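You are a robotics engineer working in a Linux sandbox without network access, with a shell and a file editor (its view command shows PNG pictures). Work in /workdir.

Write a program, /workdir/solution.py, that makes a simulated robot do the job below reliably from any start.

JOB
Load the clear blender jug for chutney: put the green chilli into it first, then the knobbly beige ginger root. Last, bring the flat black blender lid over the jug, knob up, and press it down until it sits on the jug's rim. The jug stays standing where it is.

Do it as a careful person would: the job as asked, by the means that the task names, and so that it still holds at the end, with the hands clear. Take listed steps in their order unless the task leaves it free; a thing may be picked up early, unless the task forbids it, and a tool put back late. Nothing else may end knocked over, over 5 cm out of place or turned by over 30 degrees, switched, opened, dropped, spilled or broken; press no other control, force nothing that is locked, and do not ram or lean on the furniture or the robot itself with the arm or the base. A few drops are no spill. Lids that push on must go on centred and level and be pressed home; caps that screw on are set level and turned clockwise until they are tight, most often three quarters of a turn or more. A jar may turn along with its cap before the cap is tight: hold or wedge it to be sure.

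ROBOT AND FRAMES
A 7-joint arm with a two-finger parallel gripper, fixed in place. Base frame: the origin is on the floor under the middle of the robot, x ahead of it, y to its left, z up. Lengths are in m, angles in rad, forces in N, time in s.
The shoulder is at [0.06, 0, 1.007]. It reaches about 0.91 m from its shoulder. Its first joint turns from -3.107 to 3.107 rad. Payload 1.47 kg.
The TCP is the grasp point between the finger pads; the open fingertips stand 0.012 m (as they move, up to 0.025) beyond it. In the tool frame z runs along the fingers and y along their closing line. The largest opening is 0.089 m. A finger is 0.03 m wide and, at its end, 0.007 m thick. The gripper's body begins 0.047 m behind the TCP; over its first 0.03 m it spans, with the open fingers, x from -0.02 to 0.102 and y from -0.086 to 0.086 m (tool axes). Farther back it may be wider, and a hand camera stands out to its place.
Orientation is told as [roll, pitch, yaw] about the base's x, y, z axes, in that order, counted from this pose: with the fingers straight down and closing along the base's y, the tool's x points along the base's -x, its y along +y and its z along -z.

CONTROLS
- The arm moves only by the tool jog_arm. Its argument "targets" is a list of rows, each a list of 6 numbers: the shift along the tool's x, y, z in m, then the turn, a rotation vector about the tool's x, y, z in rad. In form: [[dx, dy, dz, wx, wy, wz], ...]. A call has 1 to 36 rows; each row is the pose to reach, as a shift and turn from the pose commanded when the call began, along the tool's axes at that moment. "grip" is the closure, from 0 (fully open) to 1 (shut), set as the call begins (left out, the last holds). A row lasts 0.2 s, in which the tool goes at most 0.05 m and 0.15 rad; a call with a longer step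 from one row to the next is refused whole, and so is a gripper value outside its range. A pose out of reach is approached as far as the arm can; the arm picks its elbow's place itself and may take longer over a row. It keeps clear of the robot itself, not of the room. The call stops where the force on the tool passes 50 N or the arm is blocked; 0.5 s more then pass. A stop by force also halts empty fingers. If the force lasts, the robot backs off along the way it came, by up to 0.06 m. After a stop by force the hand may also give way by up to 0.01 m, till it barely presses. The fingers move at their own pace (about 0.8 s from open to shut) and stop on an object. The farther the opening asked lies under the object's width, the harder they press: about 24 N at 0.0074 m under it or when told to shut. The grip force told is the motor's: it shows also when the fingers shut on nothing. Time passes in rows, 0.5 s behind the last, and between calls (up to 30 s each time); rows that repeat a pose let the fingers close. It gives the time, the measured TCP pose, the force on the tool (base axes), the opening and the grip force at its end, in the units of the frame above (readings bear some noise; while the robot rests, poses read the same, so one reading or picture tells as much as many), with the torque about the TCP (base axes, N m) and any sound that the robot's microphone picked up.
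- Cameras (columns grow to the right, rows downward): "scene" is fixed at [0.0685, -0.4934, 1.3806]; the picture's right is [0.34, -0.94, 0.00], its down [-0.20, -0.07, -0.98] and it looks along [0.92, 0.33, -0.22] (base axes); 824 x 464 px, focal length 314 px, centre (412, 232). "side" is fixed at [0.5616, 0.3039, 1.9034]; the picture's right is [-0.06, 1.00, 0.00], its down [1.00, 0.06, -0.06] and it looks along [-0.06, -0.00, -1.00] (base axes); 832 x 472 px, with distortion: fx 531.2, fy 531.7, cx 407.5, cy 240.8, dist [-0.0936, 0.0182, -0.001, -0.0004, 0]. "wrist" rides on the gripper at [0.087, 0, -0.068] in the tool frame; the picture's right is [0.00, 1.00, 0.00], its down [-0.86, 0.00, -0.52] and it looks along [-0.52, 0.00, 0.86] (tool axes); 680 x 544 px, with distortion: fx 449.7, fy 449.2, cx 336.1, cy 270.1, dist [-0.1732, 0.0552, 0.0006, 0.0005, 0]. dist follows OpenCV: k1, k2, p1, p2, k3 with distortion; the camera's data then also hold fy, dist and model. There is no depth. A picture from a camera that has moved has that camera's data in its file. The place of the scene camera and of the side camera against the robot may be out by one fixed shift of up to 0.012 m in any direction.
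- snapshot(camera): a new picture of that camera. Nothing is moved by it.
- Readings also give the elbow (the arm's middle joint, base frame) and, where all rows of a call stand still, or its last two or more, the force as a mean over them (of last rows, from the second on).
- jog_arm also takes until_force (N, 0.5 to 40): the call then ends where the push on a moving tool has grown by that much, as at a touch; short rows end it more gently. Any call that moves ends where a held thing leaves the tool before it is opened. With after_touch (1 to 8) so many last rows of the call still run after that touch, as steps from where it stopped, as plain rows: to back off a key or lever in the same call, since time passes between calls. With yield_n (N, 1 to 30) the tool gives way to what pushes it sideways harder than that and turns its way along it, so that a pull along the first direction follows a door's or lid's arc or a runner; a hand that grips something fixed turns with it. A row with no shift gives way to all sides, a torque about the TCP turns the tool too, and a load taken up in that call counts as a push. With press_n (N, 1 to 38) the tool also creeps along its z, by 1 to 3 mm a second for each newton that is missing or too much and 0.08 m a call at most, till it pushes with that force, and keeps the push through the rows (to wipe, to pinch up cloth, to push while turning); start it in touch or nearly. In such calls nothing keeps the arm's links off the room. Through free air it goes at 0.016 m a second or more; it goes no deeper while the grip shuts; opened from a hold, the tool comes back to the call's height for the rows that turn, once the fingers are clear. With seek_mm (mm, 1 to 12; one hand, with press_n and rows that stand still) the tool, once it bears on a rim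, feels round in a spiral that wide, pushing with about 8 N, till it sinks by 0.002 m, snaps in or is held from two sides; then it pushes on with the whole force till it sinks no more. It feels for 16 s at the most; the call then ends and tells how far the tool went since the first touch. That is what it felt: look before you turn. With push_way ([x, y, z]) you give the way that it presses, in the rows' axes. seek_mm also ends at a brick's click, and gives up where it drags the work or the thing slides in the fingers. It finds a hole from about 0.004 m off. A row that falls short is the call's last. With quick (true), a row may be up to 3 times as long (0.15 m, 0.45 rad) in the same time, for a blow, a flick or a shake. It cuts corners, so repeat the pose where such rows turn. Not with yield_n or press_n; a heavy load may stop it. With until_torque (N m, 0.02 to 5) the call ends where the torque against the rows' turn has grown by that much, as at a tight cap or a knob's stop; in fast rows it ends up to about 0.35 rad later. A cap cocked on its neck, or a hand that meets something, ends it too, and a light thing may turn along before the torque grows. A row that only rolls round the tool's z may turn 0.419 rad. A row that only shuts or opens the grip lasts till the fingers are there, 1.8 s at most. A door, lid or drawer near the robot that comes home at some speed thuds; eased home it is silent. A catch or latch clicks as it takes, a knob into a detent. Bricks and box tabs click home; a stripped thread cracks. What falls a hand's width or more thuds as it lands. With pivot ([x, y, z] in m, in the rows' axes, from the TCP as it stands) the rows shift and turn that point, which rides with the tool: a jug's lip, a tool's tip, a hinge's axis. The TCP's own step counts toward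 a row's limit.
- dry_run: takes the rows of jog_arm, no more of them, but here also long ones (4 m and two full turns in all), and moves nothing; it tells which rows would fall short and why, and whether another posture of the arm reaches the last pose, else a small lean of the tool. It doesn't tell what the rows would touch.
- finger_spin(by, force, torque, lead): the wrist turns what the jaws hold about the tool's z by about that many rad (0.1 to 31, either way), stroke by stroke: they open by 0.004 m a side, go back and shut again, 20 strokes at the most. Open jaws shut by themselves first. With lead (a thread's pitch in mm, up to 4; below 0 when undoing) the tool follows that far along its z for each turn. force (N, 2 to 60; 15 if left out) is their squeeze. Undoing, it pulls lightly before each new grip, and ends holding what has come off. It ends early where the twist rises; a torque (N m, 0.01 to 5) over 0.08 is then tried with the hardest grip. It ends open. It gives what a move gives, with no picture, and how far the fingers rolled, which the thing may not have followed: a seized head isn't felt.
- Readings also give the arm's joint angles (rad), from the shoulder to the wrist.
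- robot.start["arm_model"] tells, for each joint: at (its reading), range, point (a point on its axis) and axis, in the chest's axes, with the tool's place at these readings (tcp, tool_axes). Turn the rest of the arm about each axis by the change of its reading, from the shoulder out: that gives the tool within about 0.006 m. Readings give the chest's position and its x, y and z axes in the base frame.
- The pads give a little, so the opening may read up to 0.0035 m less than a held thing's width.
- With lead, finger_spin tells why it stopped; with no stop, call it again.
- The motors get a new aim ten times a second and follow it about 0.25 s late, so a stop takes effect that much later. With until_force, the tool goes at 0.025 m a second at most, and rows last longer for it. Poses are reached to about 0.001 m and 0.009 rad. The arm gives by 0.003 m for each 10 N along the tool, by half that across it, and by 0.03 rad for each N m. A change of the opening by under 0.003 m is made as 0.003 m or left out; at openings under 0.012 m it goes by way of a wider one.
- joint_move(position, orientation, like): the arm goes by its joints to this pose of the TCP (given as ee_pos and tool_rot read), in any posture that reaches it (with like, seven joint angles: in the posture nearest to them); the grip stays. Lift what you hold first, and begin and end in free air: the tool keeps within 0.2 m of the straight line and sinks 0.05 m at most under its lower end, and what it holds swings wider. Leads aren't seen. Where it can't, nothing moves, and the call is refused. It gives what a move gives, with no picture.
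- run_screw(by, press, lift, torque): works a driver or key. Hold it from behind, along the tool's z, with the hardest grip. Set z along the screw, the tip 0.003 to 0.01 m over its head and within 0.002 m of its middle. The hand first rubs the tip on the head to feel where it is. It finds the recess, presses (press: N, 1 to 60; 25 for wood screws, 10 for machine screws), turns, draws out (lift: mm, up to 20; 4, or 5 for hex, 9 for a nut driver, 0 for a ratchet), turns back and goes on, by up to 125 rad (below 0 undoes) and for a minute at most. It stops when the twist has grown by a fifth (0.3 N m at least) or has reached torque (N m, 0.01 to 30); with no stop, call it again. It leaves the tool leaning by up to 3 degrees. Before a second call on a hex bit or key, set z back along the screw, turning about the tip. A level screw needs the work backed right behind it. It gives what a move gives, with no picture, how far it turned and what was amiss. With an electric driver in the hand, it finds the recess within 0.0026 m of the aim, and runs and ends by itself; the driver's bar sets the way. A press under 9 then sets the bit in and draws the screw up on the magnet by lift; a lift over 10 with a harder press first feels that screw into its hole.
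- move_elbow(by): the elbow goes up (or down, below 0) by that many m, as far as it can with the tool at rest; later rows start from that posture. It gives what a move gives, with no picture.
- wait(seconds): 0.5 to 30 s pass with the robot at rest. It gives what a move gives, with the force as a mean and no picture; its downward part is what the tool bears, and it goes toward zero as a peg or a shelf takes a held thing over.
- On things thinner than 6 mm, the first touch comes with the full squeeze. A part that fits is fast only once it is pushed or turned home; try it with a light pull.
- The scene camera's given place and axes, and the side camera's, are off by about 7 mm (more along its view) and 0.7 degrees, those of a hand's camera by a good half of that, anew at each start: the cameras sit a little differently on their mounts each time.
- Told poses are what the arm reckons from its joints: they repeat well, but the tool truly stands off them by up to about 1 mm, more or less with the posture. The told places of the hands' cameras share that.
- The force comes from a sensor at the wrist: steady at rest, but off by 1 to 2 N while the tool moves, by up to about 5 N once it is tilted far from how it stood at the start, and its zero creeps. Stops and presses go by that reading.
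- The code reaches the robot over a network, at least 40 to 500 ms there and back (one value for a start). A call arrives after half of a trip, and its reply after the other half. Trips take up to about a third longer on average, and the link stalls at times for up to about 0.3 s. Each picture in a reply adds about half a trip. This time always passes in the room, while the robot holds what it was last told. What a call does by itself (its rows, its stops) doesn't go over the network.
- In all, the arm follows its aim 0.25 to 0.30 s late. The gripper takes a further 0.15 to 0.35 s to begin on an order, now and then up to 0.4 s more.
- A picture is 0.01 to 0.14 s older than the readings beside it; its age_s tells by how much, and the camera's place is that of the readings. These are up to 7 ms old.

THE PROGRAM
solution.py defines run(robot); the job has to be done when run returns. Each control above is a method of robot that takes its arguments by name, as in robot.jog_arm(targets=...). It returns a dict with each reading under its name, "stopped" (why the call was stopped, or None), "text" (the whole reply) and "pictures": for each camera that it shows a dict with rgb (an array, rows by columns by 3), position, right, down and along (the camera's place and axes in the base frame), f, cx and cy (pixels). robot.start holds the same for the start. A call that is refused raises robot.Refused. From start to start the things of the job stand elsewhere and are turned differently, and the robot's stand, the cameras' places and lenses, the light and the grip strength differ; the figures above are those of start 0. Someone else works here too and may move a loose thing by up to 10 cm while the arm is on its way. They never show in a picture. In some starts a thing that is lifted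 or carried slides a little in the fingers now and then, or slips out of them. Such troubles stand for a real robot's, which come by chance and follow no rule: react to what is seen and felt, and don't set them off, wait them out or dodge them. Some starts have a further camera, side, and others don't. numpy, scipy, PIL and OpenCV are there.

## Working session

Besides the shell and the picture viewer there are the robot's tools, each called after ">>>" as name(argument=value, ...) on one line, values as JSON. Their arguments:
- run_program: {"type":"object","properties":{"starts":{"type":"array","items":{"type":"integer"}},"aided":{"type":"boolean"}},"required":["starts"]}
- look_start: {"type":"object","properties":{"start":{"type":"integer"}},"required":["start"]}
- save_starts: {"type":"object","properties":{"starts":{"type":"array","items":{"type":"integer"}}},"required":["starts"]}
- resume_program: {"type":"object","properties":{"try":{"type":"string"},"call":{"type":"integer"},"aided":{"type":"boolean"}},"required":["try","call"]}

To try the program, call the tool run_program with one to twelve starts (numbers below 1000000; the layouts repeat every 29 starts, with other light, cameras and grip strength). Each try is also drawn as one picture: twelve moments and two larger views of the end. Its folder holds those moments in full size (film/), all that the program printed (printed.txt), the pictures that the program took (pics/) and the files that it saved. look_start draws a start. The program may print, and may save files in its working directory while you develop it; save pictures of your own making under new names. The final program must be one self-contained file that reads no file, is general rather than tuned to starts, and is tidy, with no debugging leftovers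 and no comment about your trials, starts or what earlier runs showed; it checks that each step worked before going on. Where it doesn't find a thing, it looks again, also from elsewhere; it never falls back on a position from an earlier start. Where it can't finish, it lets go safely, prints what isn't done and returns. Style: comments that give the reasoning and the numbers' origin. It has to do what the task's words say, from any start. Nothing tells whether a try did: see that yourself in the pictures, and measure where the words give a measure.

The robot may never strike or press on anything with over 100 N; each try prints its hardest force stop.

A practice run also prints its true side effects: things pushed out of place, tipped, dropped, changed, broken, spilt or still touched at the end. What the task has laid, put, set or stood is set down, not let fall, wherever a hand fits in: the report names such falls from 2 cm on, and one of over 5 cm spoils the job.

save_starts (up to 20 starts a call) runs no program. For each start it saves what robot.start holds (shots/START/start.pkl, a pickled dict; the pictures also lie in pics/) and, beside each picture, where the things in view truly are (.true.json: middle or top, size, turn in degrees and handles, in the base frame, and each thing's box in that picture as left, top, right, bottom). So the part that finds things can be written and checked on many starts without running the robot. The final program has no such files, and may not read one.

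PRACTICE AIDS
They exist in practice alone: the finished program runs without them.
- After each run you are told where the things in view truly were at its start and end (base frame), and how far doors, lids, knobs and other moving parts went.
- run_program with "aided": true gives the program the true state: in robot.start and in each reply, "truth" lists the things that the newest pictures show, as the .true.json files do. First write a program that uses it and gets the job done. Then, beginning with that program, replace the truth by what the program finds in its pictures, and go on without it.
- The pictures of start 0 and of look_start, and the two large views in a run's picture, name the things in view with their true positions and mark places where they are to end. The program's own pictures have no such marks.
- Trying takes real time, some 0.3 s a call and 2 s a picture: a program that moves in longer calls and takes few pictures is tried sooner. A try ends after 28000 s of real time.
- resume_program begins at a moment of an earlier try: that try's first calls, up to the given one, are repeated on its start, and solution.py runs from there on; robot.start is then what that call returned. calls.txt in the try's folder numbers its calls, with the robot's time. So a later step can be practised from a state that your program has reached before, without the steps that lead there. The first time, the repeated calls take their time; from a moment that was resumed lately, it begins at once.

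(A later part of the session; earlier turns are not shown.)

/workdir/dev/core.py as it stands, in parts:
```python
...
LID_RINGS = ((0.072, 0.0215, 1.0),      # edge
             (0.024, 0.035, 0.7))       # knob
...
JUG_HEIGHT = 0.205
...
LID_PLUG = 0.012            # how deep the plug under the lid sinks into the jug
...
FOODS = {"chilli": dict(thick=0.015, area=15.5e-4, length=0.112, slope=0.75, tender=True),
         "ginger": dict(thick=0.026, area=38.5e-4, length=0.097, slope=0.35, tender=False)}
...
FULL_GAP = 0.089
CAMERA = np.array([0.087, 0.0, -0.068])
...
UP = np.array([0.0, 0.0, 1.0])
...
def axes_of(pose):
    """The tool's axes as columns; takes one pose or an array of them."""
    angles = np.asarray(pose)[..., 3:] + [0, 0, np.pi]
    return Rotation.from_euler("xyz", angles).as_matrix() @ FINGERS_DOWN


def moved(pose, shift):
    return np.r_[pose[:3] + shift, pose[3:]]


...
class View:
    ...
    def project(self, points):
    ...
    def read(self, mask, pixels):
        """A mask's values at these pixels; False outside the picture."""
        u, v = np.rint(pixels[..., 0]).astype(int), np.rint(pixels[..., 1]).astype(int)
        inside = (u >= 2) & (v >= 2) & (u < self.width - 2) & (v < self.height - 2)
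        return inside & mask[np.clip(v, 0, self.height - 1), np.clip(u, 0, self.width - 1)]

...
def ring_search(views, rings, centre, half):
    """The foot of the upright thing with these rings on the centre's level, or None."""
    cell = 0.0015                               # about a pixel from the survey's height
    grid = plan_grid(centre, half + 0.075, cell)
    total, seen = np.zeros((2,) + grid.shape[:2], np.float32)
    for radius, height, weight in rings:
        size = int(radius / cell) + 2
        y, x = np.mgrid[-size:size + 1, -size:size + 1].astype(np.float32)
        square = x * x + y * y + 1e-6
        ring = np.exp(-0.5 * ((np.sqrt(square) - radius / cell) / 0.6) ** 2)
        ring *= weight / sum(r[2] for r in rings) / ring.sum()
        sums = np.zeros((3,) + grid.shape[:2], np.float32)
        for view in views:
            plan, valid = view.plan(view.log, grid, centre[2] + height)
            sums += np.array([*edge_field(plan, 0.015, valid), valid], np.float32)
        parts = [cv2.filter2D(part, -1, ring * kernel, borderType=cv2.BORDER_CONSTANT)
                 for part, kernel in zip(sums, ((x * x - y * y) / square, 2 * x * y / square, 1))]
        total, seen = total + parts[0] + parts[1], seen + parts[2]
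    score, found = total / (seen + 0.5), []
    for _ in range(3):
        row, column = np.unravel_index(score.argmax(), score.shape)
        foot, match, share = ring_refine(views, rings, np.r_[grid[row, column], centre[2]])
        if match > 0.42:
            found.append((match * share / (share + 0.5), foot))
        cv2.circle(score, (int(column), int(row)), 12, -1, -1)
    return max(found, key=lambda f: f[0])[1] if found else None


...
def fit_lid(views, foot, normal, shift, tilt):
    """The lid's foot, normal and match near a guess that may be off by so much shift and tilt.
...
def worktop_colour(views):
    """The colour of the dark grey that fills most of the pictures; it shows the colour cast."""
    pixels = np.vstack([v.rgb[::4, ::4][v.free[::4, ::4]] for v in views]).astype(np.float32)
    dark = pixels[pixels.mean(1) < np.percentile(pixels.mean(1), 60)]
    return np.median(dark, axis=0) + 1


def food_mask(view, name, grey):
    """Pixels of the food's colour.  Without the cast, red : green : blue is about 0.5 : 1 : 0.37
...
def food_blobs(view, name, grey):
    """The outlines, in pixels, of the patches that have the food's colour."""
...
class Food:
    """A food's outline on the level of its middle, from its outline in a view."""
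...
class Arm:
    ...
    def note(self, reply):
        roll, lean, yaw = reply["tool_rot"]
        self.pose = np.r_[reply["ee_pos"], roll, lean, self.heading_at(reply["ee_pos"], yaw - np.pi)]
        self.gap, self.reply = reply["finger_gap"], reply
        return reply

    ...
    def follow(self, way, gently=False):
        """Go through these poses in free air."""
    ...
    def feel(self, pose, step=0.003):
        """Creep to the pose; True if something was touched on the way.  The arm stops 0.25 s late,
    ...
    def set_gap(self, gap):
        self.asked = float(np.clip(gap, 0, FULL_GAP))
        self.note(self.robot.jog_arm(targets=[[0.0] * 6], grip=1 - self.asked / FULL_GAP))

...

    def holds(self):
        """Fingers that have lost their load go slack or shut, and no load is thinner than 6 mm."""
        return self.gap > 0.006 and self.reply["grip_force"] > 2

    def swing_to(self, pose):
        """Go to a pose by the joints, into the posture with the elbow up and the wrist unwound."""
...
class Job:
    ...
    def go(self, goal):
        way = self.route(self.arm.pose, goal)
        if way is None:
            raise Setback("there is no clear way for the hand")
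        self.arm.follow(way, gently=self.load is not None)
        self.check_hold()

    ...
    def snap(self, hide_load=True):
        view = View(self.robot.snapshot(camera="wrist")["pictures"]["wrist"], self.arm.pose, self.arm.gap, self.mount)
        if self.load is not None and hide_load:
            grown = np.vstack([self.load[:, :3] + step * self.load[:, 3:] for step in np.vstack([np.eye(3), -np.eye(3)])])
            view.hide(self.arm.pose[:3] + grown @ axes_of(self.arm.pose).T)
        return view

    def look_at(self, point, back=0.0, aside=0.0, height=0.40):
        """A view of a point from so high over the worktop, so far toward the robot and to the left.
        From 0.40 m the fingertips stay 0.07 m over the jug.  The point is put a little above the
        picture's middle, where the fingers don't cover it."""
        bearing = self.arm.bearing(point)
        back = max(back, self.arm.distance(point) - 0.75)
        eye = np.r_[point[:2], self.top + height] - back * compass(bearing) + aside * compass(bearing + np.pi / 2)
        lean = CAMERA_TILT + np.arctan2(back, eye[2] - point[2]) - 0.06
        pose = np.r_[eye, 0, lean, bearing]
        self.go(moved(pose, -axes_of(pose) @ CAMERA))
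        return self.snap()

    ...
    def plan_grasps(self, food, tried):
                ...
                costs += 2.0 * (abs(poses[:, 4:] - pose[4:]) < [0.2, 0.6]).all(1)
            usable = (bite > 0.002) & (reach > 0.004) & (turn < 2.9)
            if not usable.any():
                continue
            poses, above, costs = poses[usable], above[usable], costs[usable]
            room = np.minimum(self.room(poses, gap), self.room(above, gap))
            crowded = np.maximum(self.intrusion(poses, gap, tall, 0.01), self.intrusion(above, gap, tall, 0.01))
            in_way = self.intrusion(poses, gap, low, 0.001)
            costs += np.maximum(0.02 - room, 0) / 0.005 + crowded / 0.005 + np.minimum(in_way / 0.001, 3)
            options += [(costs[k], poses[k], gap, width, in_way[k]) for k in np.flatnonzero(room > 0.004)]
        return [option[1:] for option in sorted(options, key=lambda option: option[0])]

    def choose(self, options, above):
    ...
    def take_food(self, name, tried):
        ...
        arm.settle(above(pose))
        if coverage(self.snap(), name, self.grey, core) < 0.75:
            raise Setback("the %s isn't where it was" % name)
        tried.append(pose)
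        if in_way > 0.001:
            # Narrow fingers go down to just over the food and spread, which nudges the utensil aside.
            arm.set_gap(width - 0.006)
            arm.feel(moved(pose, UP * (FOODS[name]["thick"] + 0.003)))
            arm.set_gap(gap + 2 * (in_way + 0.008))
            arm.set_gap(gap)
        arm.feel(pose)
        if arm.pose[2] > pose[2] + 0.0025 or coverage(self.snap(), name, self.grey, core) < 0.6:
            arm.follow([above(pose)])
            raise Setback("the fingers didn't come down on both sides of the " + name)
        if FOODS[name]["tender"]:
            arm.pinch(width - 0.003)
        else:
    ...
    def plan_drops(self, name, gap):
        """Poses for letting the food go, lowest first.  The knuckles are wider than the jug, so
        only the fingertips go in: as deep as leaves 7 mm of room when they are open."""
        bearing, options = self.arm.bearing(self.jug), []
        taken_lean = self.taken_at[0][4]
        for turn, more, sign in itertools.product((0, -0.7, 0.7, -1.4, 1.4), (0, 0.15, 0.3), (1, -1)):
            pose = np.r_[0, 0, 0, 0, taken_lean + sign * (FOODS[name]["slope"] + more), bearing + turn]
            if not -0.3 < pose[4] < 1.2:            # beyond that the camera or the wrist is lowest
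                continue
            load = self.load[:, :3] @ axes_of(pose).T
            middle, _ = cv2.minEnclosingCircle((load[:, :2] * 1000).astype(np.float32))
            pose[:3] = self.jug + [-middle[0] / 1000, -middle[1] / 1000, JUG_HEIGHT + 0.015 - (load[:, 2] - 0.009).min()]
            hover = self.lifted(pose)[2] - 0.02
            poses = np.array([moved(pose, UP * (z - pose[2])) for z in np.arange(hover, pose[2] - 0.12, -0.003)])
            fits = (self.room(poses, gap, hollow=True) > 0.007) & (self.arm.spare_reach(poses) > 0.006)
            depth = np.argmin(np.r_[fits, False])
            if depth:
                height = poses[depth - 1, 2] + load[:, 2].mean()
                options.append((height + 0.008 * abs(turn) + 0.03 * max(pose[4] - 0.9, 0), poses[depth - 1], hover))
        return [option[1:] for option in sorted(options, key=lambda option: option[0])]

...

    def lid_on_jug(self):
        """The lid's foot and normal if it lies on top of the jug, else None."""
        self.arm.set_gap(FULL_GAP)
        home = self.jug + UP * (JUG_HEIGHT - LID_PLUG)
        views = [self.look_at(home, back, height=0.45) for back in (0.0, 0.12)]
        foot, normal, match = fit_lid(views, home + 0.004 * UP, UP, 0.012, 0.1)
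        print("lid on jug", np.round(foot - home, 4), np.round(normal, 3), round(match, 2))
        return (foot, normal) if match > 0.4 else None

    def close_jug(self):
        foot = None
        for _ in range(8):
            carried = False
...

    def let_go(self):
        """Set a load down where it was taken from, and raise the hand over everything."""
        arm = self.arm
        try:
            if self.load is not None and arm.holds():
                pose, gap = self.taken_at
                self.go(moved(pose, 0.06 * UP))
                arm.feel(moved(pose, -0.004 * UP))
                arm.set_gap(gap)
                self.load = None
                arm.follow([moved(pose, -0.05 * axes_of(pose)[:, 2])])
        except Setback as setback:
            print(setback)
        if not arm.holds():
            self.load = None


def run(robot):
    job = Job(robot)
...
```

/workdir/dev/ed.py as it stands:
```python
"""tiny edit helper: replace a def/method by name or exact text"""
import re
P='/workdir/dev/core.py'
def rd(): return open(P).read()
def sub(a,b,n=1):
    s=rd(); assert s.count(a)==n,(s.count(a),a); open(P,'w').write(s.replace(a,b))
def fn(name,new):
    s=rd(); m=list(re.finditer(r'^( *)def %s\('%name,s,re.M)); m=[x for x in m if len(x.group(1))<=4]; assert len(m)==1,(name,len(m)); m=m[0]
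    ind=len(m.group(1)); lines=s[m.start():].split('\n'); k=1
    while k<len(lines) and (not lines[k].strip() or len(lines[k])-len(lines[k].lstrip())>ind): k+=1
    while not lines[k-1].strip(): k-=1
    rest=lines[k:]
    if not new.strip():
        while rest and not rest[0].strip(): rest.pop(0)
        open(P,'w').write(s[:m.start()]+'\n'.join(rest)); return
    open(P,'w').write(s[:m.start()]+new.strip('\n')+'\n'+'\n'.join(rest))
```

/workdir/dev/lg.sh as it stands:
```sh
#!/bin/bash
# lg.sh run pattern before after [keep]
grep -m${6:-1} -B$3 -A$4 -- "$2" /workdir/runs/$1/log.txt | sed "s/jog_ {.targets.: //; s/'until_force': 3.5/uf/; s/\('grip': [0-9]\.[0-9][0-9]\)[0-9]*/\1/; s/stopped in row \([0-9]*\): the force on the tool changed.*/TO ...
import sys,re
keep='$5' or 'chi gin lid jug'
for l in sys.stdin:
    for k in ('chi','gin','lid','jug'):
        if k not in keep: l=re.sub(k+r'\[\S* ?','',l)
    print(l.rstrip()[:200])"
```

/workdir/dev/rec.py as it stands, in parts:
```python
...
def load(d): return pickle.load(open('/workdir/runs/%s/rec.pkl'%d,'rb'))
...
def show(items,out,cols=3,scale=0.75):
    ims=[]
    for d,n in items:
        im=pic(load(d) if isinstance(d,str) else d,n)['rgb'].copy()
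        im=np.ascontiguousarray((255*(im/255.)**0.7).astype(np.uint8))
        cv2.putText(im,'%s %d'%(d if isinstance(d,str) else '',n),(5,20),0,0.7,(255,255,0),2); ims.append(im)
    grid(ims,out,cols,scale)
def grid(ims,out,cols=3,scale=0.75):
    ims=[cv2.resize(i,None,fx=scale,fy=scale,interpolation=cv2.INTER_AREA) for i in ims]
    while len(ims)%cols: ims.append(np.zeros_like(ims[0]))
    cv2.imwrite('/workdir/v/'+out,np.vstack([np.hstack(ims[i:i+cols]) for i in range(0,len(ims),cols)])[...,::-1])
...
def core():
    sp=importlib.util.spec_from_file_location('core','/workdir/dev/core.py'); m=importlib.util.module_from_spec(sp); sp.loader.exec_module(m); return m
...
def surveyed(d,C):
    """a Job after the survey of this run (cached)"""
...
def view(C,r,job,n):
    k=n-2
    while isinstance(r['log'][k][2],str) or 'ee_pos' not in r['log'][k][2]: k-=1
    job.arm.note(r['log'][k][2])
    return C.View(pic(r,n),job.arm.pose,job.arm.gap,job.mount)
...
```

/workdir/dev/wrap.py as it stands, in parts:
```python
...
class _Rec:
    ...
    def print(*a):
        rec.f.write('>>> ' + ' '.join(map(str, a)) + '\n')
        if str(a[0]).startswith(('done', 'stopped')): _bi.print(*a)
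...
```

View /workdir/v/a.png

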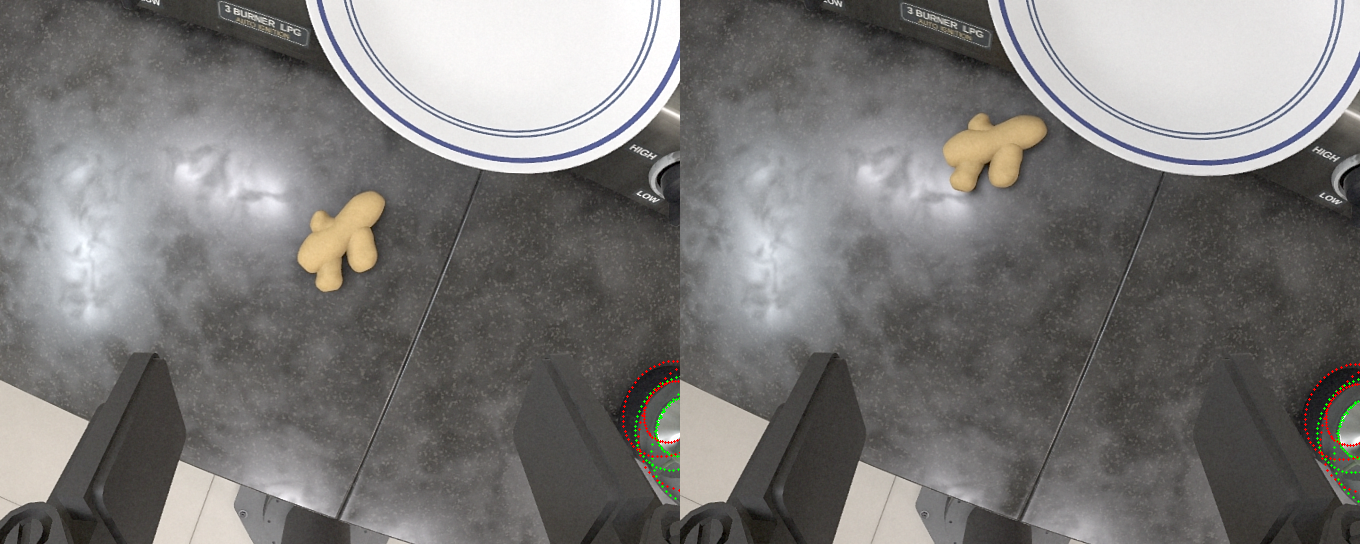

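```bash
cd /workdir/dev && cat > t6.py <<'E'
from rec import *
import sys
r=load(sys.argv[1])
for i,(n,k,rep) in enumerate(r['log']):
    if n in('jog_arm','joint_move','move_elbow') and isinstance(rep,dict) and len(k.get('targets',[1,1]))>1:
        print(i+1,n[:4],np.round(rep['ee_pos'],2),np.round(rep['tool_rot'][1:],1),np.round(rep['joint angles'],1),np.round(rep['elbow'],2))
E
python3 t6.py 016_start13 | tail -38
```

```text
10 join [ 0.54 -0.05  1.23] [0.6 3. ] [-0.1 -0.4  0.   1.9  0.   1.   0. ] [-0.01  0.01  1.3 ]
12 jog_ [0.56 0.15 1.14] [0.1 1.9] [-0.   0.2  0.4  1.3 -0.2  1.7  1.6] [0.17 0.02 1.28]
14 jog_ [0.37 0.22 1.14] [ 0.9 -2.5] [ 0.6 -1.  -0.   2.7 -0.1  0.5  0. ] [-0.11 -0.13  1.22]
16 jog_ [0.35 0.41 1.14] [ 0.1 -0.7] [ 1.4  0.1 -0.6  1.4  0.2  1.6 -1.6] [0.1  0.08 1.29]
19 jog_ [0.67 0.26 1.1 ] [ 0.5 -2.7] [ 1.2  0.4 -1.   1.5  0.5  0.9 -0.3] [0.16 0.12 1.26]
23 jog_ [0.71 0.27 0.88] [-0.   2.6] [ 0.8  1.  -0.8  1.   0.8  1.3  0.7] [0.28 0.16 1.14]
25 jog_ [0.71 0.27 0.83] [-0.   2.5] [ 0.8  1.1 -0.8  1.1  0.8  1.2  0.6] [0.28 0.17 1.11]
30 jog_ [0.71 0.27 0.88] [0.  2.6] [ 0.8  1.  -0.8  1.   0.8  1.3  0.7] [0.27 0.16 1.14]
32 jog_ [0.53 0.39 1.09] [ 0.7 -2.5] [ 1.9 -0.1 -1.2  2.1 -0.2  0.4  0.1] [0.11 0.01 1.3 ]
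35 jog_ [0.53 0.39 1.  ] [ 0.7 -2.5] [ 1.7  0.2 -1.   2.2  0.5  0.1 -0.4] [0.09 0.08 1.29]
37 jog_ [0.53 0.39 1.09] [ 0.7 -2.5] [ 2.  -0.1 -1.2  2.1 -0.2  0.4  0.2] [0.11 0.01 1.3 ]
39 jog_ [0.5  0.36 1.14] [ 0.5 -2.4] [ 1.9 -0.1 -1.2  1.8 -0.2  0.9  0.1] [0.11 0.   1.3 ]
42 jog_ [0.21 0.62 1.1 ] [ 0.5 -1.8] [ 2.1  0.3 -0.9  1.6  0.3  0.9 -0.2] [0.04 0.11 1.28]
46 jog_ [0.22 0.66 0.87] [0.  3.1] [ 1.7  1.  -0.8  1.   0.6  1.3  1.1] [0.06 0.27 1.14]
47 jog_ [0.22 0.66 0.87] [0.  3.1] [ 1.7  1.  -0.8  1.   0.6  1.3  1.1] [0.06 0.27 1.14]
49 jog_ [0.22 0.66 0.82] [0.  3.1] [ 1.7  1.  -0.7  1.1  0.6  1.2  1.1] [0.05 0.27 1.12]
52 jog_ [0.22 0.66 0.87] [-0.   3.1] [ 1.7  1.  -0.8  1.   0.6  1.3  1.1] [0.06 0.27 1.14]
54 jog_ [0.53 0.39 1.06] [ 0.4 -2.4] [ 1.5  0.3 -1.   1.7  0.3  1.  -0.2] [0.11 0.11 1.28]
56 jog_ [0.53 0.39 1.01] [ 0.3 -2.5] [ 1.5  0.3 -1.   1.8  0.4  0.9 -0.2] [0.11 0.12 1.27]
58 jog_ [0.53 0.39 1.06] [ 0.4 -2.4] [ 1.5  0.3 -1.   1.7  0.3  1.  -0.2] [0.11 0.12 1.28]
60 jog_ [0.5  0.36 1.14] [ 0.5 -2.4] [ 1.7 -0.1 -1.   1.8 -0.1  0.9  0.1] [0.1  0.01 1.3 ]
62 jog_ [0.63 0.08 1.1 ] [ 0.5 -3. ] [ 1.6 -0.1 -1.4  1.9 -0.2  0.8  0.1] [ 0.11 -0.03  1.3 ]
66 jog_ [0.68 0.09 0.9 ] [ 0.1 -3. ] [ 2.6 -0.7 -2.2  1.5 -0.6  1.1  0.4] [ 0.27 -0.07  1.21]
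68 jog_ [0.68 0.09 0.87] [ 0.1 -3. ] [ 2.6 -0.8 -2.2  1.6 -0.7  1.   0.4] [ 0.27 -0.08  1.2 ]
69 jog_ [0.68 0.09 0.85] [ 0.1 -3. ] [ 2.6 -0.8 -2.3  1.6 -0.7  1.   0.4] [ 0.28 -0.08  1.19]
70 jog_ [0.68 0.09 0.85] [ 0.1 -3. ] [ 2.6 -0.8 -2.3  1.6 -0.7  1.   0.4] [ 0.28 -0.08  1.19]
73 jog_ [0.68 0.09 0.9 ] [ 0.1 -3. ] [ 2.6 -0.7 -2.2  1.6 -0.7  1.1  0.4] [ 0.27 -0.08  1.21]
74 jog_ [0.45 0.32 1.09] [ 0.1 -2.4] [ 2.4 -0.2 -1.6  1.7 -0.2  1.3  0.1] [0.13 0.01 1.3 ]
76 jog_ [0.53 0.39 1.07] [ 0.1 -2.4] [ 3.1 -0.9 -1.6  1.2 -0.9  1.7  0.4] [0.29 0.03 1.19]
78 jog_ [0.54 0.39 1.06] [ 0.1 -2.5] [ 3.1 -0.9 -1.6  1.2 -1.   1.7  0.5] [0.29 0.04 1.19]
79 jog_ [0.54 0.39 1.06] [ 0.1 -2.5] [ 3.1 -0.9 -1.6  1.2 -1.   1.7  0.5] [0.29 0.04 1.19]
80 jog_ [0.53 0.39 1.06] [ 0.1 -2.4] [ 3.1 -0.9 -1.6  1.2 -1.   1.7  0.5] [0.29 0.03 1.19]
81 jog_ [0.53 0.39 1.04] [ 0.1 -2.4] [ 3.  -0.9 -1.6  1.2 -1.   1.6  0.5] [0.3  0.03 1.18]
82 jog_ [0.53 0.39 1.04] [ 0.1 -2.4] [ 3.  -0.9 -1.6  1.2 -1.   1.6  0.5] [0.3  0.03 1.18]
84 jog_ [0.53 0.39 1.06] [ 0.1 -2.4] [ 3.1 -0.9 -1.6  1.2 -0.9  1.7  0.4] [0.29 0.03 1.19]
85 jog_ [0.53 0.39 1.06] [ 0.1 -2.4] [ 3.1 -0.9 -1.6  1.2 -0.9  1.7  0.4] [0.29 0.03 1.19]
87 jog_ [0.5  0.36 1.15] [ 0.5 -2.4] [ 2.5 -0.8 -1.2  1.7 -1.   1.3  0.6] [ 0.25 -0.08  1.22]
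89 jog_ [0.44 0.32 1.14] [ 0.9 -2.4] [ 2.  -1.  -0.9  2.3 -1.4  0.9  0.9] [ 0.2  -0.2   1.18]
```

```bash
cd /workdir/dev && python3 - <<'E'
from ed import *
sub('''        if match > 0.42:
            found''','''        if match > 0.42 and share > 0.2:
            found''')
sub('''        self.go(moved(pose, -axes_of(pose) @ CAMERA))
        return self.snap()''','''        pose = moved(pose, -axes_of(pose) @ CAMERA)
        self.go(pose)
        # Move by move the elbow drifts sideways, till the first joint meets its limit.
        if self.load is None and abs(self.arm.reply["joint angles"][2]) > 0.4:
            self.arm.swing_to(pose)
        return self.snap()''')
sub('''            pose = np.r_[0, 0, 0, 0, taken_lean + sign * (FOODS[name]["slope"] + more), bearing + turn]
            if not -0.3 < pose[4] < 1.2:            # beyond that the camera or the wrist is lowest
                continue
''','''            # Beyond these leans the camera or the wrist would be lowest.
            lean = np.clip(taken_lean + sign * (slope + more), -0.35, 1.2)
            if abs(lean - taken_lean) < 0.9 * slope:
                continue
            pose = np.r_[0, 0, 0, 0, lean, bearing + turn]
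''')
sub('''        taken_lean = self.taken_at[0][4]
''','''        taken_lean, slope = self.taken_at[0][4], FOODS[name]["slope"]
''')
E
cd ..; dev/lg.sh 016_start28 "grasp" 0 26 "chi" 1
```

```text
>>> grasp [ 0.758  0.165  0.829  0.     0.15  -0.622] 0.0396 0.0196 0.0065
22 1,'grip': 0.55} 46.8 [0.7187,0.1557,1.0992] [0.0,0.482,-2.911] F[0.7,-0.3,1.2] gap 0.04 q[1.0,0.5,-1.0,1.4,0.6,1.0,-0.3]
23 11} 49.6 [0.7522,0.1701,0.8774] [0.003,0.15,2.524] F[0.4,0.0,0.3] gap 0.04 q[0.7,1.1,-0.9,0.9,0.7,1.3,0.6]
24 snap   chi[0.762,0.163,0.81]/145.0/0
25 1,'grip': 0.84} 51.1 [0.7522,0.1703,0.8777] [0.002,0.15,2.524] F[0.3,0.2,0.3] gap 0.0141 q[0.7,1.1,-0.9,0.9,0.7,1.3,0.6]
26 11,uf} 53.9 [0.7585,0.1655,0.8467] [0.002,0.15,2.524] F[0.3,0.2,0.5] gap 0.0141 q[0.7,1.1,-0.9,0.9,0.7,1.3,0.6]
27 1,'grip': 0.22} 55.5 [0.7585,0.1652,0.8471] [0.002,0.15,2.524] F[0.1,0.2,0.4] gap 0.0688 q[0.7,1.1,-0.9,0.9,0.7,1.2,0.6]
28 1,'grip': 0.55} 56.8 [0.7584,0.1652,0.847] [0.003,0.15,2.524] F[0.1,0.3,0.3] gap 0.0397 q[0.7,1.1,-0.9,0.9,0.7,1.2,0.6]
29 7,uf} 58.3 [0.7585,0.1651,0.8401] [0.002,0.15,2.524] F[0.1,0.0,0.8] gap 0.0397 q[0.7,1.2,-0.9,0.9,0.7,1.2,0.6] TOUCH r5
30 2} 59.4 [0.7516,0.1695,0.8783] [-0.009,0.152,2.513] F[0.1,0.2,0.1] gap 0.0397 q[0.7,1.1,-0.9,1.0,0.7,1.3,0.6]
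>>> the fingers didn't come down on both sides of the chilli
31 1,'grip': 0.0} 61.0 [0.7516,0.1695,0.8782] [-0.009,0.152,2.513] F[0.2,0.2,0.2] gap 0.0883 q[0.7,1.1,-0.9,1.0,0.7,1.3,0.6]
32 11} 63.9 [0.7181,0.1538,1.0997] [0.0,0.478,-2.91] F[0.6,-0.5,1.2] gap 0.0883 q[1.0,0.5,-1.0,1.4,0.6,1.0,-0.3]
33 snap   chi[0.762,0.163,0.81]/145.0/0
34 dry_ {'targets': 7} every row is in reach
>>> grasp [ 0.762  0.164  0.829  0.     0.15  -0.625] 0.0281 0.0201 0.0
35 1,'grip': 0.68} 67.9 [0.7182,0.154,1.0996] [0.0,0.478,-2.91] F[0.6,-0.4,1.2] gap 0.0275 q[1.0,0.5,-1.0,1.4,0.6,1.0,-0.3]
36 16} 71.8 [0.756,0.1677,0.8776] [-0.002,0.157,2.515] F[0.1,0.1,0.2] gap 0.0275 q[0.7,1.1,-0.9,0.9,0.7,1.3,0.6]
37 snap   chi[0.762,0.163,0.81]/145.0/0
38 17,uf} 75.9 [0.7617,0.1639,0.8292] [0.004,0.15,2.515] F[0.1,0.1,0.3] gap 0.0275 q[0.6,1.2,-0.9,0.9,0.7,1.2,0.6]
39 snap   chi[0.762,0.163,0.81]/145.0/0
40 1,'grip': 0.80} 77.2 [0.7616,0.1639,0.8292] [0.004,0.15,2.515] F[0.0,0.0,0.4] gap 0.0168 q[0.6,1.2,-0.9,0.9,0.7,1.2,0.6]
41 1,'grip': 0.84} 78.6 [0.7616,0.1639,0.8292] [0.004,0.15,2.515] F[0.0,0.2,0.3] gap 0.016 q[0.6,1.2,-0.9,0.9,0.7,1.2,0.6]
42 1,'grip': 0.87} 79.8 [0.7616,0.1639,0.8292] [0.004,0.15,2.515] F[0.0,0.2,0.4] gap 0.0157 q[0.6,1.2,-0.9,0.9,0.7,1.2,0.6]
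43 3} 81.0 [0.7554,0.1677,0.878] [-0.004,0.145,2.513] F[0.1,0.2,0.2] gap 0.0157 q[0.7,1.1,-0.9,0.9,0.7,1.3,0.6]
44 dry_ {'targets': 11} every row is in reach
45 34} 88.6 [0.5568,0.2796,1.0796] [0.007,0.895,-2.62] F[0.9,-1.1,1.9] gap 0.0157 q[2.8,0.2,-2.3,2.3,0.7,0.1,-0.6]
```

```bash
cd /workdir/dev && python3 -c "
from rec import *
show([('016_start28',n) for n in (20,24,33,37)],'a.png',2,0.9)"
```

```text
(no output)
```

View /workdir/v/a.png

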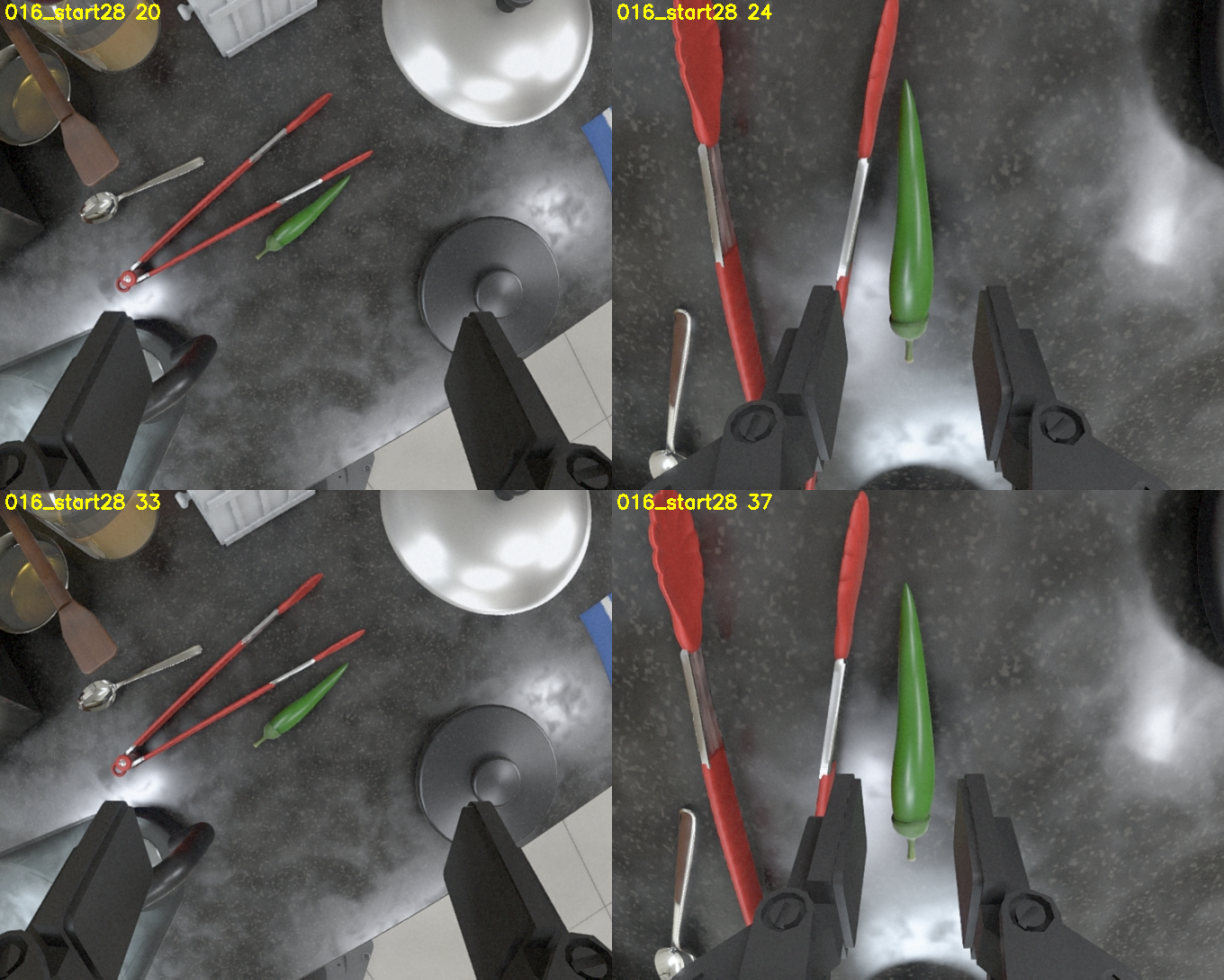

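```bash
cd /workdir/dev && python3 - <<'E'
from ed import *
sub('''            costs += np.maximum(0.02 - room, 0) / 0.005 + crowded / 0.005 + np.minimum(in_way / 0.001, 3)
            options += [(costs[k], poses[k], gap, width, in_way[k]) for k in np.flatnonzero(room > 0.004)]
''','''            costs += np.maximum(0.02 - room, 0) / 0.005 + crowded / 0.005 + np.minimum(in_way / 0.001, 3)
            usable = (room > 0.004) & ((in_way < 0.001) | (slack < 0.01))
            options += [(costs[k], poses[k], gap, width, in_way[k]) for k in np.flatnonzero(usable)]
''')
sub("arm.set_gap(gap + 2 * (in_way + 0.008))","arm.set_gap(gap + 2 * (in_way + 0.012))")
fn('lid_on_jug','''
    def lid_on_jug(self):
        """The lid's foot and normal if it lies on top of the jug, else None."""
        self.arm.set_gap(FULL_GAP)
        rim = self.jug + UP * JUG_HEIGHT
        views = [self.look_at(rim, back, height=0.45) for back in (0.0, 0.12)]
        guess = ring_search(views, LID_RINGS, rim - LID_PLUG * UP, 0.06)
        foot, normal, match = fit_lid(views, (rim - LID_PLUG * UP if guess is None else guess) + 0.004 * UP, UP, 0.012, 0.1)
        print("lid on jug", np.round(foot - rim + LID_PLUG * UP, 4), np.round(normal, 3), round(match, 2))
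        # The open jug's rim passes for the lid's edge too, but 17 mm too low and without a knob.
        return (foot, normal) if match > 0.5 and foot[2] > rim[2] - LID_PLUG - 0.006 else None
''')
fn('let_go','''
    def let_go(self):
        """Set a load down where it was taken from, and raise the hand over everything."""
        arm = self.arm
        arm.rest()
        if not arm.holds():
            self.load = None
        try:
            if self.load is not None:
                pose, gap = self.taken_at
                self.go(moved(pose, 0.06 * UP))
                arm.feel(moved(pose, -0.004 * UP))
                arm.set_gap(gap)
                self.load = None
                arm.follow([moved(pose, -0.05 * axes_of(pose)[:, 2])])
        except Setback as setback:
            print(setback)
''')
sub('''    def holds(self):''','''    def rest(self):
        """Give fingers that have lost their load, and the load itself, a second to come to rest."""
        self.note(self.robot.wait(seconds=1.0))

    def holds(self):''')
E
cd ..; cat dev/core.py dev/wrap.py > solution.py
```

```text
(no output)
```

>>> run_program(starts=[3,17,11,22,27,20], aided=true)

```text
start 3: the program ran to its end; ended at 625 s after 489 calls; force stops 0; side effects: none; picture: runs/017_start3/film.png
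truly, at the start (base frame, m): chilli middle [0.619, 0.282, 0.81], turned 143.0 degrees; blender jug middle [0.447, 0.398, 0.903], turned 133.0 degrees; ginger root middle [0.314, 0.58, 0.814], turned 141.0 degrees; blender lid middle [0.633, 0.117, 0.819], turned -48.0 degrees
truly, at the end (base frame, m): chilli middle [0.475, 0.384, 0.851], turned -145.0 degrees; blender jug middle [0.447, 0.398, 0.903], turned 133.0 degrees; ginger root middle [0.463, 0.359, 0.858], turned 167.0 degrees; blender lid middle [0.633, 0.117, 0.819], turned -48.0 degrees
truly, parts that move: right burner knob turns from 0 (shut) to 170 (open) degrees: 0 at the start, 0 to 0 on the way, 0 at the end; middle burner knob turns from 0 (shut) to 170 (open) degrees: 0 at the start, 0 to 0 on the way, 0 at the end; spice rack drawer slides from 0 (shut) to 70 (open) mm: 0 at the start, 0 to 0 on the way, 0 at the end; left burner knob turns from 0 (shut) to 170 (open) degrees: 0 at the start, 0 to 0 on the way, 0 at the end
stopped, because the ginger couldn't be put into the jug; not done: put the ginger into the jug, press the lid onto the jug

start 17: the program ran to its end; ended at 592 s after 411 calls; force stops 0; side effects: none; picture: runs/017_start17/film.png
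truly, at the start (base frame, m): chilli middle [0.611, 0.32, 0.81], turned 40.0 degrees; blender jug middle [0.482, 0.442, 0.903], turned -134.0 degrees; ginger root middle [0.363, 0.531, 0.814], turned 160.0 degrees; blender lid middle [0.685, 0.093, 0.819], turned -67.0 degrees
truly, at the end (base frame, m): chilli middle [0.493, 0.476, 0.853], turned 53.0 degrees; blender jug middle [0.482, 0.442, 0.903], turned -134.0 degrees; ginger root middle [0.516, 0.449, 0.853], turned 70.0 degrees; blender lid middle [0.685, 0.093, 0.819], turned -67.0 degrees; right burner knob middle [0.574, 0.611, 0.881], turned to 0.0 degrees (shut 0.0, open 170.0); oil spoon middle [0.718, 0.435, 0.807], turned 127.0 degrees; tongs middle [0.735, 0.347, 0.815], turned -42.0 degrees; middle burner knob middle [0.411, 0.774, 0.881], turned to 0.0 degrees (shut 0.0, open 170.0)
truly, parts that move: right burner knob turns from 0 (shut) to 170 (open) degrees: 0 at the start, 0 to 0 on the way, 0 at the end; spice rack drawer slides from 0 (shut) to 70 (open) mm: 0 at the start, 0 to 0 on the way, 0 at the end; left burner knob turns from 0 (shut) to 170 (open) degrees: 0 at the start, 0 to 0 on the way, 0 at the end; middle burner knob turns from 0 (shut) to 170 (open) degrees: 0 at the start, 0 to 0 on the way, 0 at the end
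stopped, because the ginger couldn't be put into the jug; not done: put the ginger into the jug, press the lid onto the jug

start 11: the program ran to its end; ended at 187 s after 90 calls; force stops 0; side effects: none; picture: runs/017_start11/film.png
truly, at the start (base frame, m): chilli middle [0.484, 0.186, 0.81], turned 113.0 degrees; blender jug middle [0.508, 0.331, 0.903], turned 134.0 degrees; ginger root middle [0.278, 0.477, 0.814], turned 143.0 degrees; blender lid middle [0.672, 0.157, 0.819], turned 51.0 degrees
truly, at the end (base frame, m): chilli middle [0.527, 0.329, 0.854], turned -151.0 degrees; blender jug middle [0.508, 0.331, 0.903], turned 134.0 degrees; ginger root middle [0.532, 0.3, 0.85], turned 23.0 degrees; blender lid middle [0.525, 0.313, 1.012], turned 71.0 degrees
truly, parts that move: right burner knob turns from 0 (shut) to 170 (open) degrees: 0 at the start, 0 to 0 on the way, 0 at the end; middle burner knob turns from 0 (shut) to 170 (open) degrees: 0 at the start, 0 to 0 on the way, 0 at the end; right pot cupboard door turns from 0 (shut) to 108 (open) degrees: 0 at the start, 0 to 0 on the way, 0 at the end; left pot cupboard door turns from 0 (shut) to 108 (open) degrees: 0 at the start, 0 to 0 on the way, 0 at the end; left burner knob turns from 0 (shut) to 170 (open) degrees: 0 at the start, 0 to 0 on the way, 0 at the end; top right drawers drawer slides from 0 (shut) to 475 (open) mm: 0 at the start, 0 to 0 on the way, 0 at the end
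done: the chilli and the ginger are in the jug and its lid is on

start 22: the program ran to its end; ended at 173 s after 91 calls; force stops 0; side effects: none; picture: runs/017_start22/film.png
truly, at the start (base frame, m): chilli middle [0.462, 0.29, 0.81], turned 165.0 degrees; blender jug middle [0.555, 0.379, 0.903], turned -45.0 degrees; ginger root middle [0.3, 0.407, 0.814], turned 175.0 degrees; blender lid middle [0.668, 0.101, 0.819], turned -16.0 degrees
truly, at the end (base frame, m): chilli middle [0.541, 0.41, 0.851], turned -153.0 degrees; blender jug middle [0.555, 0.379, 0.903], turned -45.0 degrees; ginger root middle [0.551, 0.381, 0.852], turned -165.0 degrees; blender lid middle [0.536, 0.396, 1.012], turned 15.0 degrees; right burner knob middle [0.574, 0.611, 0.881], turned to 0.0 degrees (shut 0.0, open 170.0); tongs middle [0.735, 0.347, 0.815], turned -42.0 degrees; oil spoon middle [0.718, 0.435, 0.807], turned 127.0 degrees
truly, parts that move: right burner knob turns from 0 (shut) to 170 (open) degrees: 0 at the start, 0 to 0 on the way, 0 at the end; right pot cupboard door turns from 0 (shut) to 108 (open) degrees: 0 at the start, 0 to 0 on the way, 0 at the end; left pot cupboard door turns from 0 (shut) to 108 (open) degrees: 0 at the start, 0 to 0 on the way, 0 at the end; top right drawers drawer slides from 0 (shut) to 475 (open) mm: 0 at the start, 0 to 0 on the way, 0 at the end; second right drawers drawer slides from 0 (shut) to 475 (open) mm: 0 at the start, 0 to 0 on the way, 0 at the end
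done: the chilli and the ginger are in the jug and its lid is on

start 27: the program ran to its end; ended at 160 s after 87 calls; force stops 0; side effects: none; picture: runs/017_start27/film.png
truly, at the start (base frame, m): chilli middle [0.501, 0.146, 0.81], turned -136.0 degrees; blender jug middle [0.555, 0.308, 0.903], turned -45.0 degrees; ginger root middle [0.409, 0.395, 0.814], turned 16.0 degrees; blender lid middle [0.672, 0.062, 0.819], turned 34.0 degrees
truly, at the end (base frame, m): chilli middle [0.524, 0.346, 0.856], turned -125.0 degrees; blender jug middle [0.555, 0.308, 0.903], turned -45.0 degrees; ginger root middle [0.542, 0.319, 0.848], turned 13.0 degrees; blender lid middle [0.536, 0.326, 1.012], turned 62.0 degrees; right burner knob middle [0.574, 0.54, 0.881], turned to 0.0 degrees (shut 0.0, open 170.0); tongs middle [0.735, 0.276, 0.815], turned -42.0 degrees; oil spoon middle [0.718, 0.364, 0.807], turned 127.0 degrees
truly, parts that move: right burner knob turns from 0 (shut) to 170 (open) degrees: 0 at the start, 0 to 0 on the way, 0 at the end; middle burner knob turns from 0 (shut) to 170 (open) degrees: 0 at the start, 0 to 0 on the way, 0 at the end; right pot cupboard door turns from 0 (shut) to 108 (open) degrees: 0 at the start, 0 to 0 on the way, 0 at the end; left pot cupboard door turns from 0 (shut) to 108 (open) degrees: 0 at the start, 0 to 0 on the way, 0 at the end; top right drawers drawer slides from 0 (shut) to 475 (open) mm: 0 at the start, 0 to 0 on the way, 0 at the end; second right drawers drawer slides from 0 (shut) to 475 (open) mm: 0 at the start, 0 to 0 on the way, 0 at the end
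done: the chilli and the ginger are in the jug and its lid is on

start 20: the program ran to its end; ended at 334 s after 171 calls; force stops 0; side effects: none; picture: runs/017_start20/film.png
truly, at the start (base frame, m): chilli middle [0.486, 0.14, 0.81], turned 158.0 degrees; blender jug middle [0.555, 0.308, 0.903], turned -45.0 degrees; ginger root middle [0.407, 0.441, 0.814], turned 72.0 degrees; blender lid middle [0.676, -0.028, 0.819], turned 46.0 degrees
truly, at the end (base frame, m): chilli middle [0.533, 0.345, 0.853], turned -137.0 degrees; blender jug middle [0.555, 0.308, 0.903], turned -45.0 degrees; ginger root middle [0.535, 0.32, 0.855], turned 66.0 degrees; blender lid middle [0.535, 0.323, 1.012], turned 79.0 degrees; right burner knob middle [0.574, 0.54, 0.881], turned to 0.0 degrees (shut 0.0, open 170.0); tongs middle [0.735, 0.276, 0.815], turned -42.0 degrees; oil spoon middle [0.718, 0.364, 0.807], turned 127.0 degrees
truly, parts that move: right burner knob turns from 0 (shut) to 170 (open) degrees: 0 at the start, 0 to 0 on the way, 0 at the end; middle burner knob turns from 0 (shut) to 170 (open) degrees: 0 at the start, 0 to 0 on the way, 0 at the end; right pot cupboard door turns from 0 (shut) to 108 (open) degrees: 0 at the start, 0 to 0 on the way, 0 at the end; left pot cupboard door turns from 0 (shut) to 108 (open) degrees: 0 at the start, 0 to 0 on the way, 0 at the end; top right drawers drawer slides from 0 (shut) to 475 (open) mm: 0 at the start, 0 to 0 on the way, 0 at the end; second right drawers drawer slides from 0 (shut) to 475 (open) mm: 0 at the start, 0 to 0 on the way, 0 at the end
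done: the chilli and the ginger are in the jug and its lid is on
```

```bash
cd /workdir && for s in 3 17 11 22 27 20; do echo == $s; grep '>>>' runs/017_start$s/log.txt | cut -c5-110 | head -14; done
```

```text
== 3
grasp [ 0.617  0.28   0.826  0.     0.    -0.657] 0.0408 0.0208 0.0
the chilli is in the jug
grasp [ 0.31   0.58   0.823  0.     0.15  -0.235] 0.0851 0.0651 0.0
looking for the ginger
looking for the ginger
looking for the ginger
there is no clear way for the hand
looking for the ginger
looking for the ginger
looking for the ginger
looking for the ginger
there is no clear way for the hand
looking for the ginger
looking for the ginger
== 17
grasp [0.611 0.319 0.826 0.    0.    0.694] 0.0405 0.0205 0.0
the chilli is in the jug
grasp [0.359 0.531 0.82  0.    0.    2.944] 0.0883 0.0683 0.0
looking for the ginger
looking for the ginger
no pose for the hand is both clear and within reach
looking for the ginger
looking for the ginger
looking for the ginger
no pose for the hand is both clear and within reach
looking for the ginger
looking for the ginger
looking for the ginger
no pose for the hand is both clear and within reach
== 11
grasp [ 0.483  0.184  0.829  0.    -0.15  -1.179] 0.0403 0.0203 0.0
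the chilli is in the jug
grasp [0.275 0.479 0.821 0.    0.    2.652] 0.0873 0.0673 0.0
the ginger is in the jug
lid touch True -0.002220183769114703
held lid [0.673  0.1546 0.8022] [0.004 0.008 1.   ] 0.79 [-0.0038  0.001   0.0475]
held lid [0.5266 0.3126 1.0188] [0.01  0.014 1.   ] 0.79 [-0.0034  0.0009  0.0464]
lid stop True [8.47596550e-05 7.96434008e-05 2.44948565e-03]
pressed [-1.52403450e-05 -1.20356599e-04  2.44948565e-03] [-1.9, -1.1, 14.0]
lid on jug [-0.0007 -0.0005  0.0014] [ 0.018 -0.003  1.   ] 0.73
the lid sits on the jug's rim
done: the chilli and the ginger are in the jug and its lid is on
== 22
grasp [ 0.453  0.292  0.83   0.     0.3   -0.279] 0.0414 0.0214 0.0
the chilli is in the jug
grasp [0.296 0.406 0.82  0.    0.    0.054] 0.0887 0.0687 0.0
the ginger is in the jug
lid touch True -0.001792655499286644
held lid [0.6699 0.0995 0.8024] [ 0.    -0.006  1.   ] 0.81 [-0.0023  0.0011  0.0475]
held lid [0.5365 0.395  1.0163] [0.015 0.011 1.   ] 0.81 [-0.003   0.001   0.0477]
lid stop True [-0.00019768 -0.0001291   0.00213607]
pressed [ 2.32215540e-06 -2.91038226e-05  1.73607213e-03] [-3.1, -3.7, 14.5]
lid on jug [0.0003 0.0005 0.0012] [ 0.009 -0.01   1.   ] 0.77
the lid sits on the jug's rim
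done: the chilli and the ginger are in the jug and its lid is on
== 27
grasp [0.503 0.148 0.828 0.    0.    0.756] 0.0407 0.0207 0.0
the chilli is in the jug
grasp [0.413 0.398 0.824 0.    0.15  0.434] 0.0886 0.0686 0.0
the ginger is in the jug
lid touch True -0.0027052958860409593
held lid [0.6748 0.064  0.803 ] [ 0.007 -0.001  1.   ] 0.68 [-0.0037 -0.0004  0.0472]
held lid [0.5384 0.3269 1.0184] [-0.005  0.018  1.   ] 0.77 [-0.0035  0.0002  0.0471]
lid stop True [0.00033348 0.00038235 0.0014432 ]
pressed [0.00063348 0.00048235 0.0014432 ] [-3.0, -2.2, 13.8]
lid on jug [-0.0008  0.0004  0.0027] [ 0.009 -0.027  1.   ] 0.72
the lid sits on the jug's rim
done: the chilli and the ginger are in the jug and its lid is on
== 20
grasp [ 0.485  0.139  0.827  0.     0.    -0.395] 0.0404 0.0204 0.0
the chilli is in the jug
grasp [0.409 0.445 0.821 0.    0.    1.389] 0.0877 0.0677 0.0
the ginger isn't where it was
grasp [0.39  0.5   0.822 0.    0.    1.979] 0.0857 0.0657 0.0
a move was stopped: stopped in row 5: the held thing left the tool; the commanded pose is now the measured
grasp [0.354 0.498 0.825 0.    0.3   1.438] 0.0883 0.0683 0.0
a move was stopped: stopped in row 4: the held thing left the tool; the commanded pose is now the measured
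grasp [0.355 0.487 0.821 0.    0.    1.253] 0.0871 0.0671 0.0
the ginger is in the jug
lid touch True -0.002709752271776278
held lid [ 0.677  -0.0296  0.8019] [0.004 0.005 1.   ] 0.76 [-0.0043  0.0009  0.0476]
a move was stopped: stopped in row 4: the held thing left the tool; the commanded pose is now the measured
looking for the lid
```

```bash
cd /workdir/dev && cat > t5.py <<'E'
from rec import *
C=core(); ims=[]
for run in ('017_start3','017_start17'):
    r,job=surveyed(run,C)
    L=open('../runs/%s/log.txt'%run).read().split('\n')
    i=[i for i,l in enumerate(L) if 'looking for' in l][0]
    ns=[int(l.split()[0]) for l in L[:i] if ' snap' in l]
    n=ns[-2]
    v=view(C,r,job,n)
    foods=[C.Food('ginger',v,p,job.top+0.055) for p in C.food_blobs(v,'ginger',job.grey)]
    print(run,n,[(round(f.area*1e4,1),np.round(f.middle-job.jug,3)) for f in foods],job.grey, C.worktop_colour([v]))
    m=C.food_mask(v,'ginger',job.grey)
    c=v.project(job.jug+[0,0,0.05]).astype(int)
    sl=np.s_[c[1]-130:c[1]+130,c[0]-130:c[0]+130]
    ims+= [v.rgb[sl], np.where(m[sl][...,None],255,v.rgb[sl]).astype(np.uint8)]
    print(np.percentile(v.rgb[m],[10,50,90],axis=0) if m.any() else None)
grid(ims,'a.png',4,1.3)
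E
python3 t5.py
```

```text
017_start3 61 [(83.9, array([-0.038, -0.034,  0.055]))] [51. 53. 51.] [49. 51. 49.]
[[ 86.  76.  55.]
 [100.  87.  63.]
 [171. 147.  92.]]
017_start17 68 [(27.2, array([ 0.015, -0.011,  0.055]))] [68. 62. 54.] [62. 57. 51.]
[[107.  84.  53.]
 [168. 127.  72.]
 [201. 154.  89.]]
```

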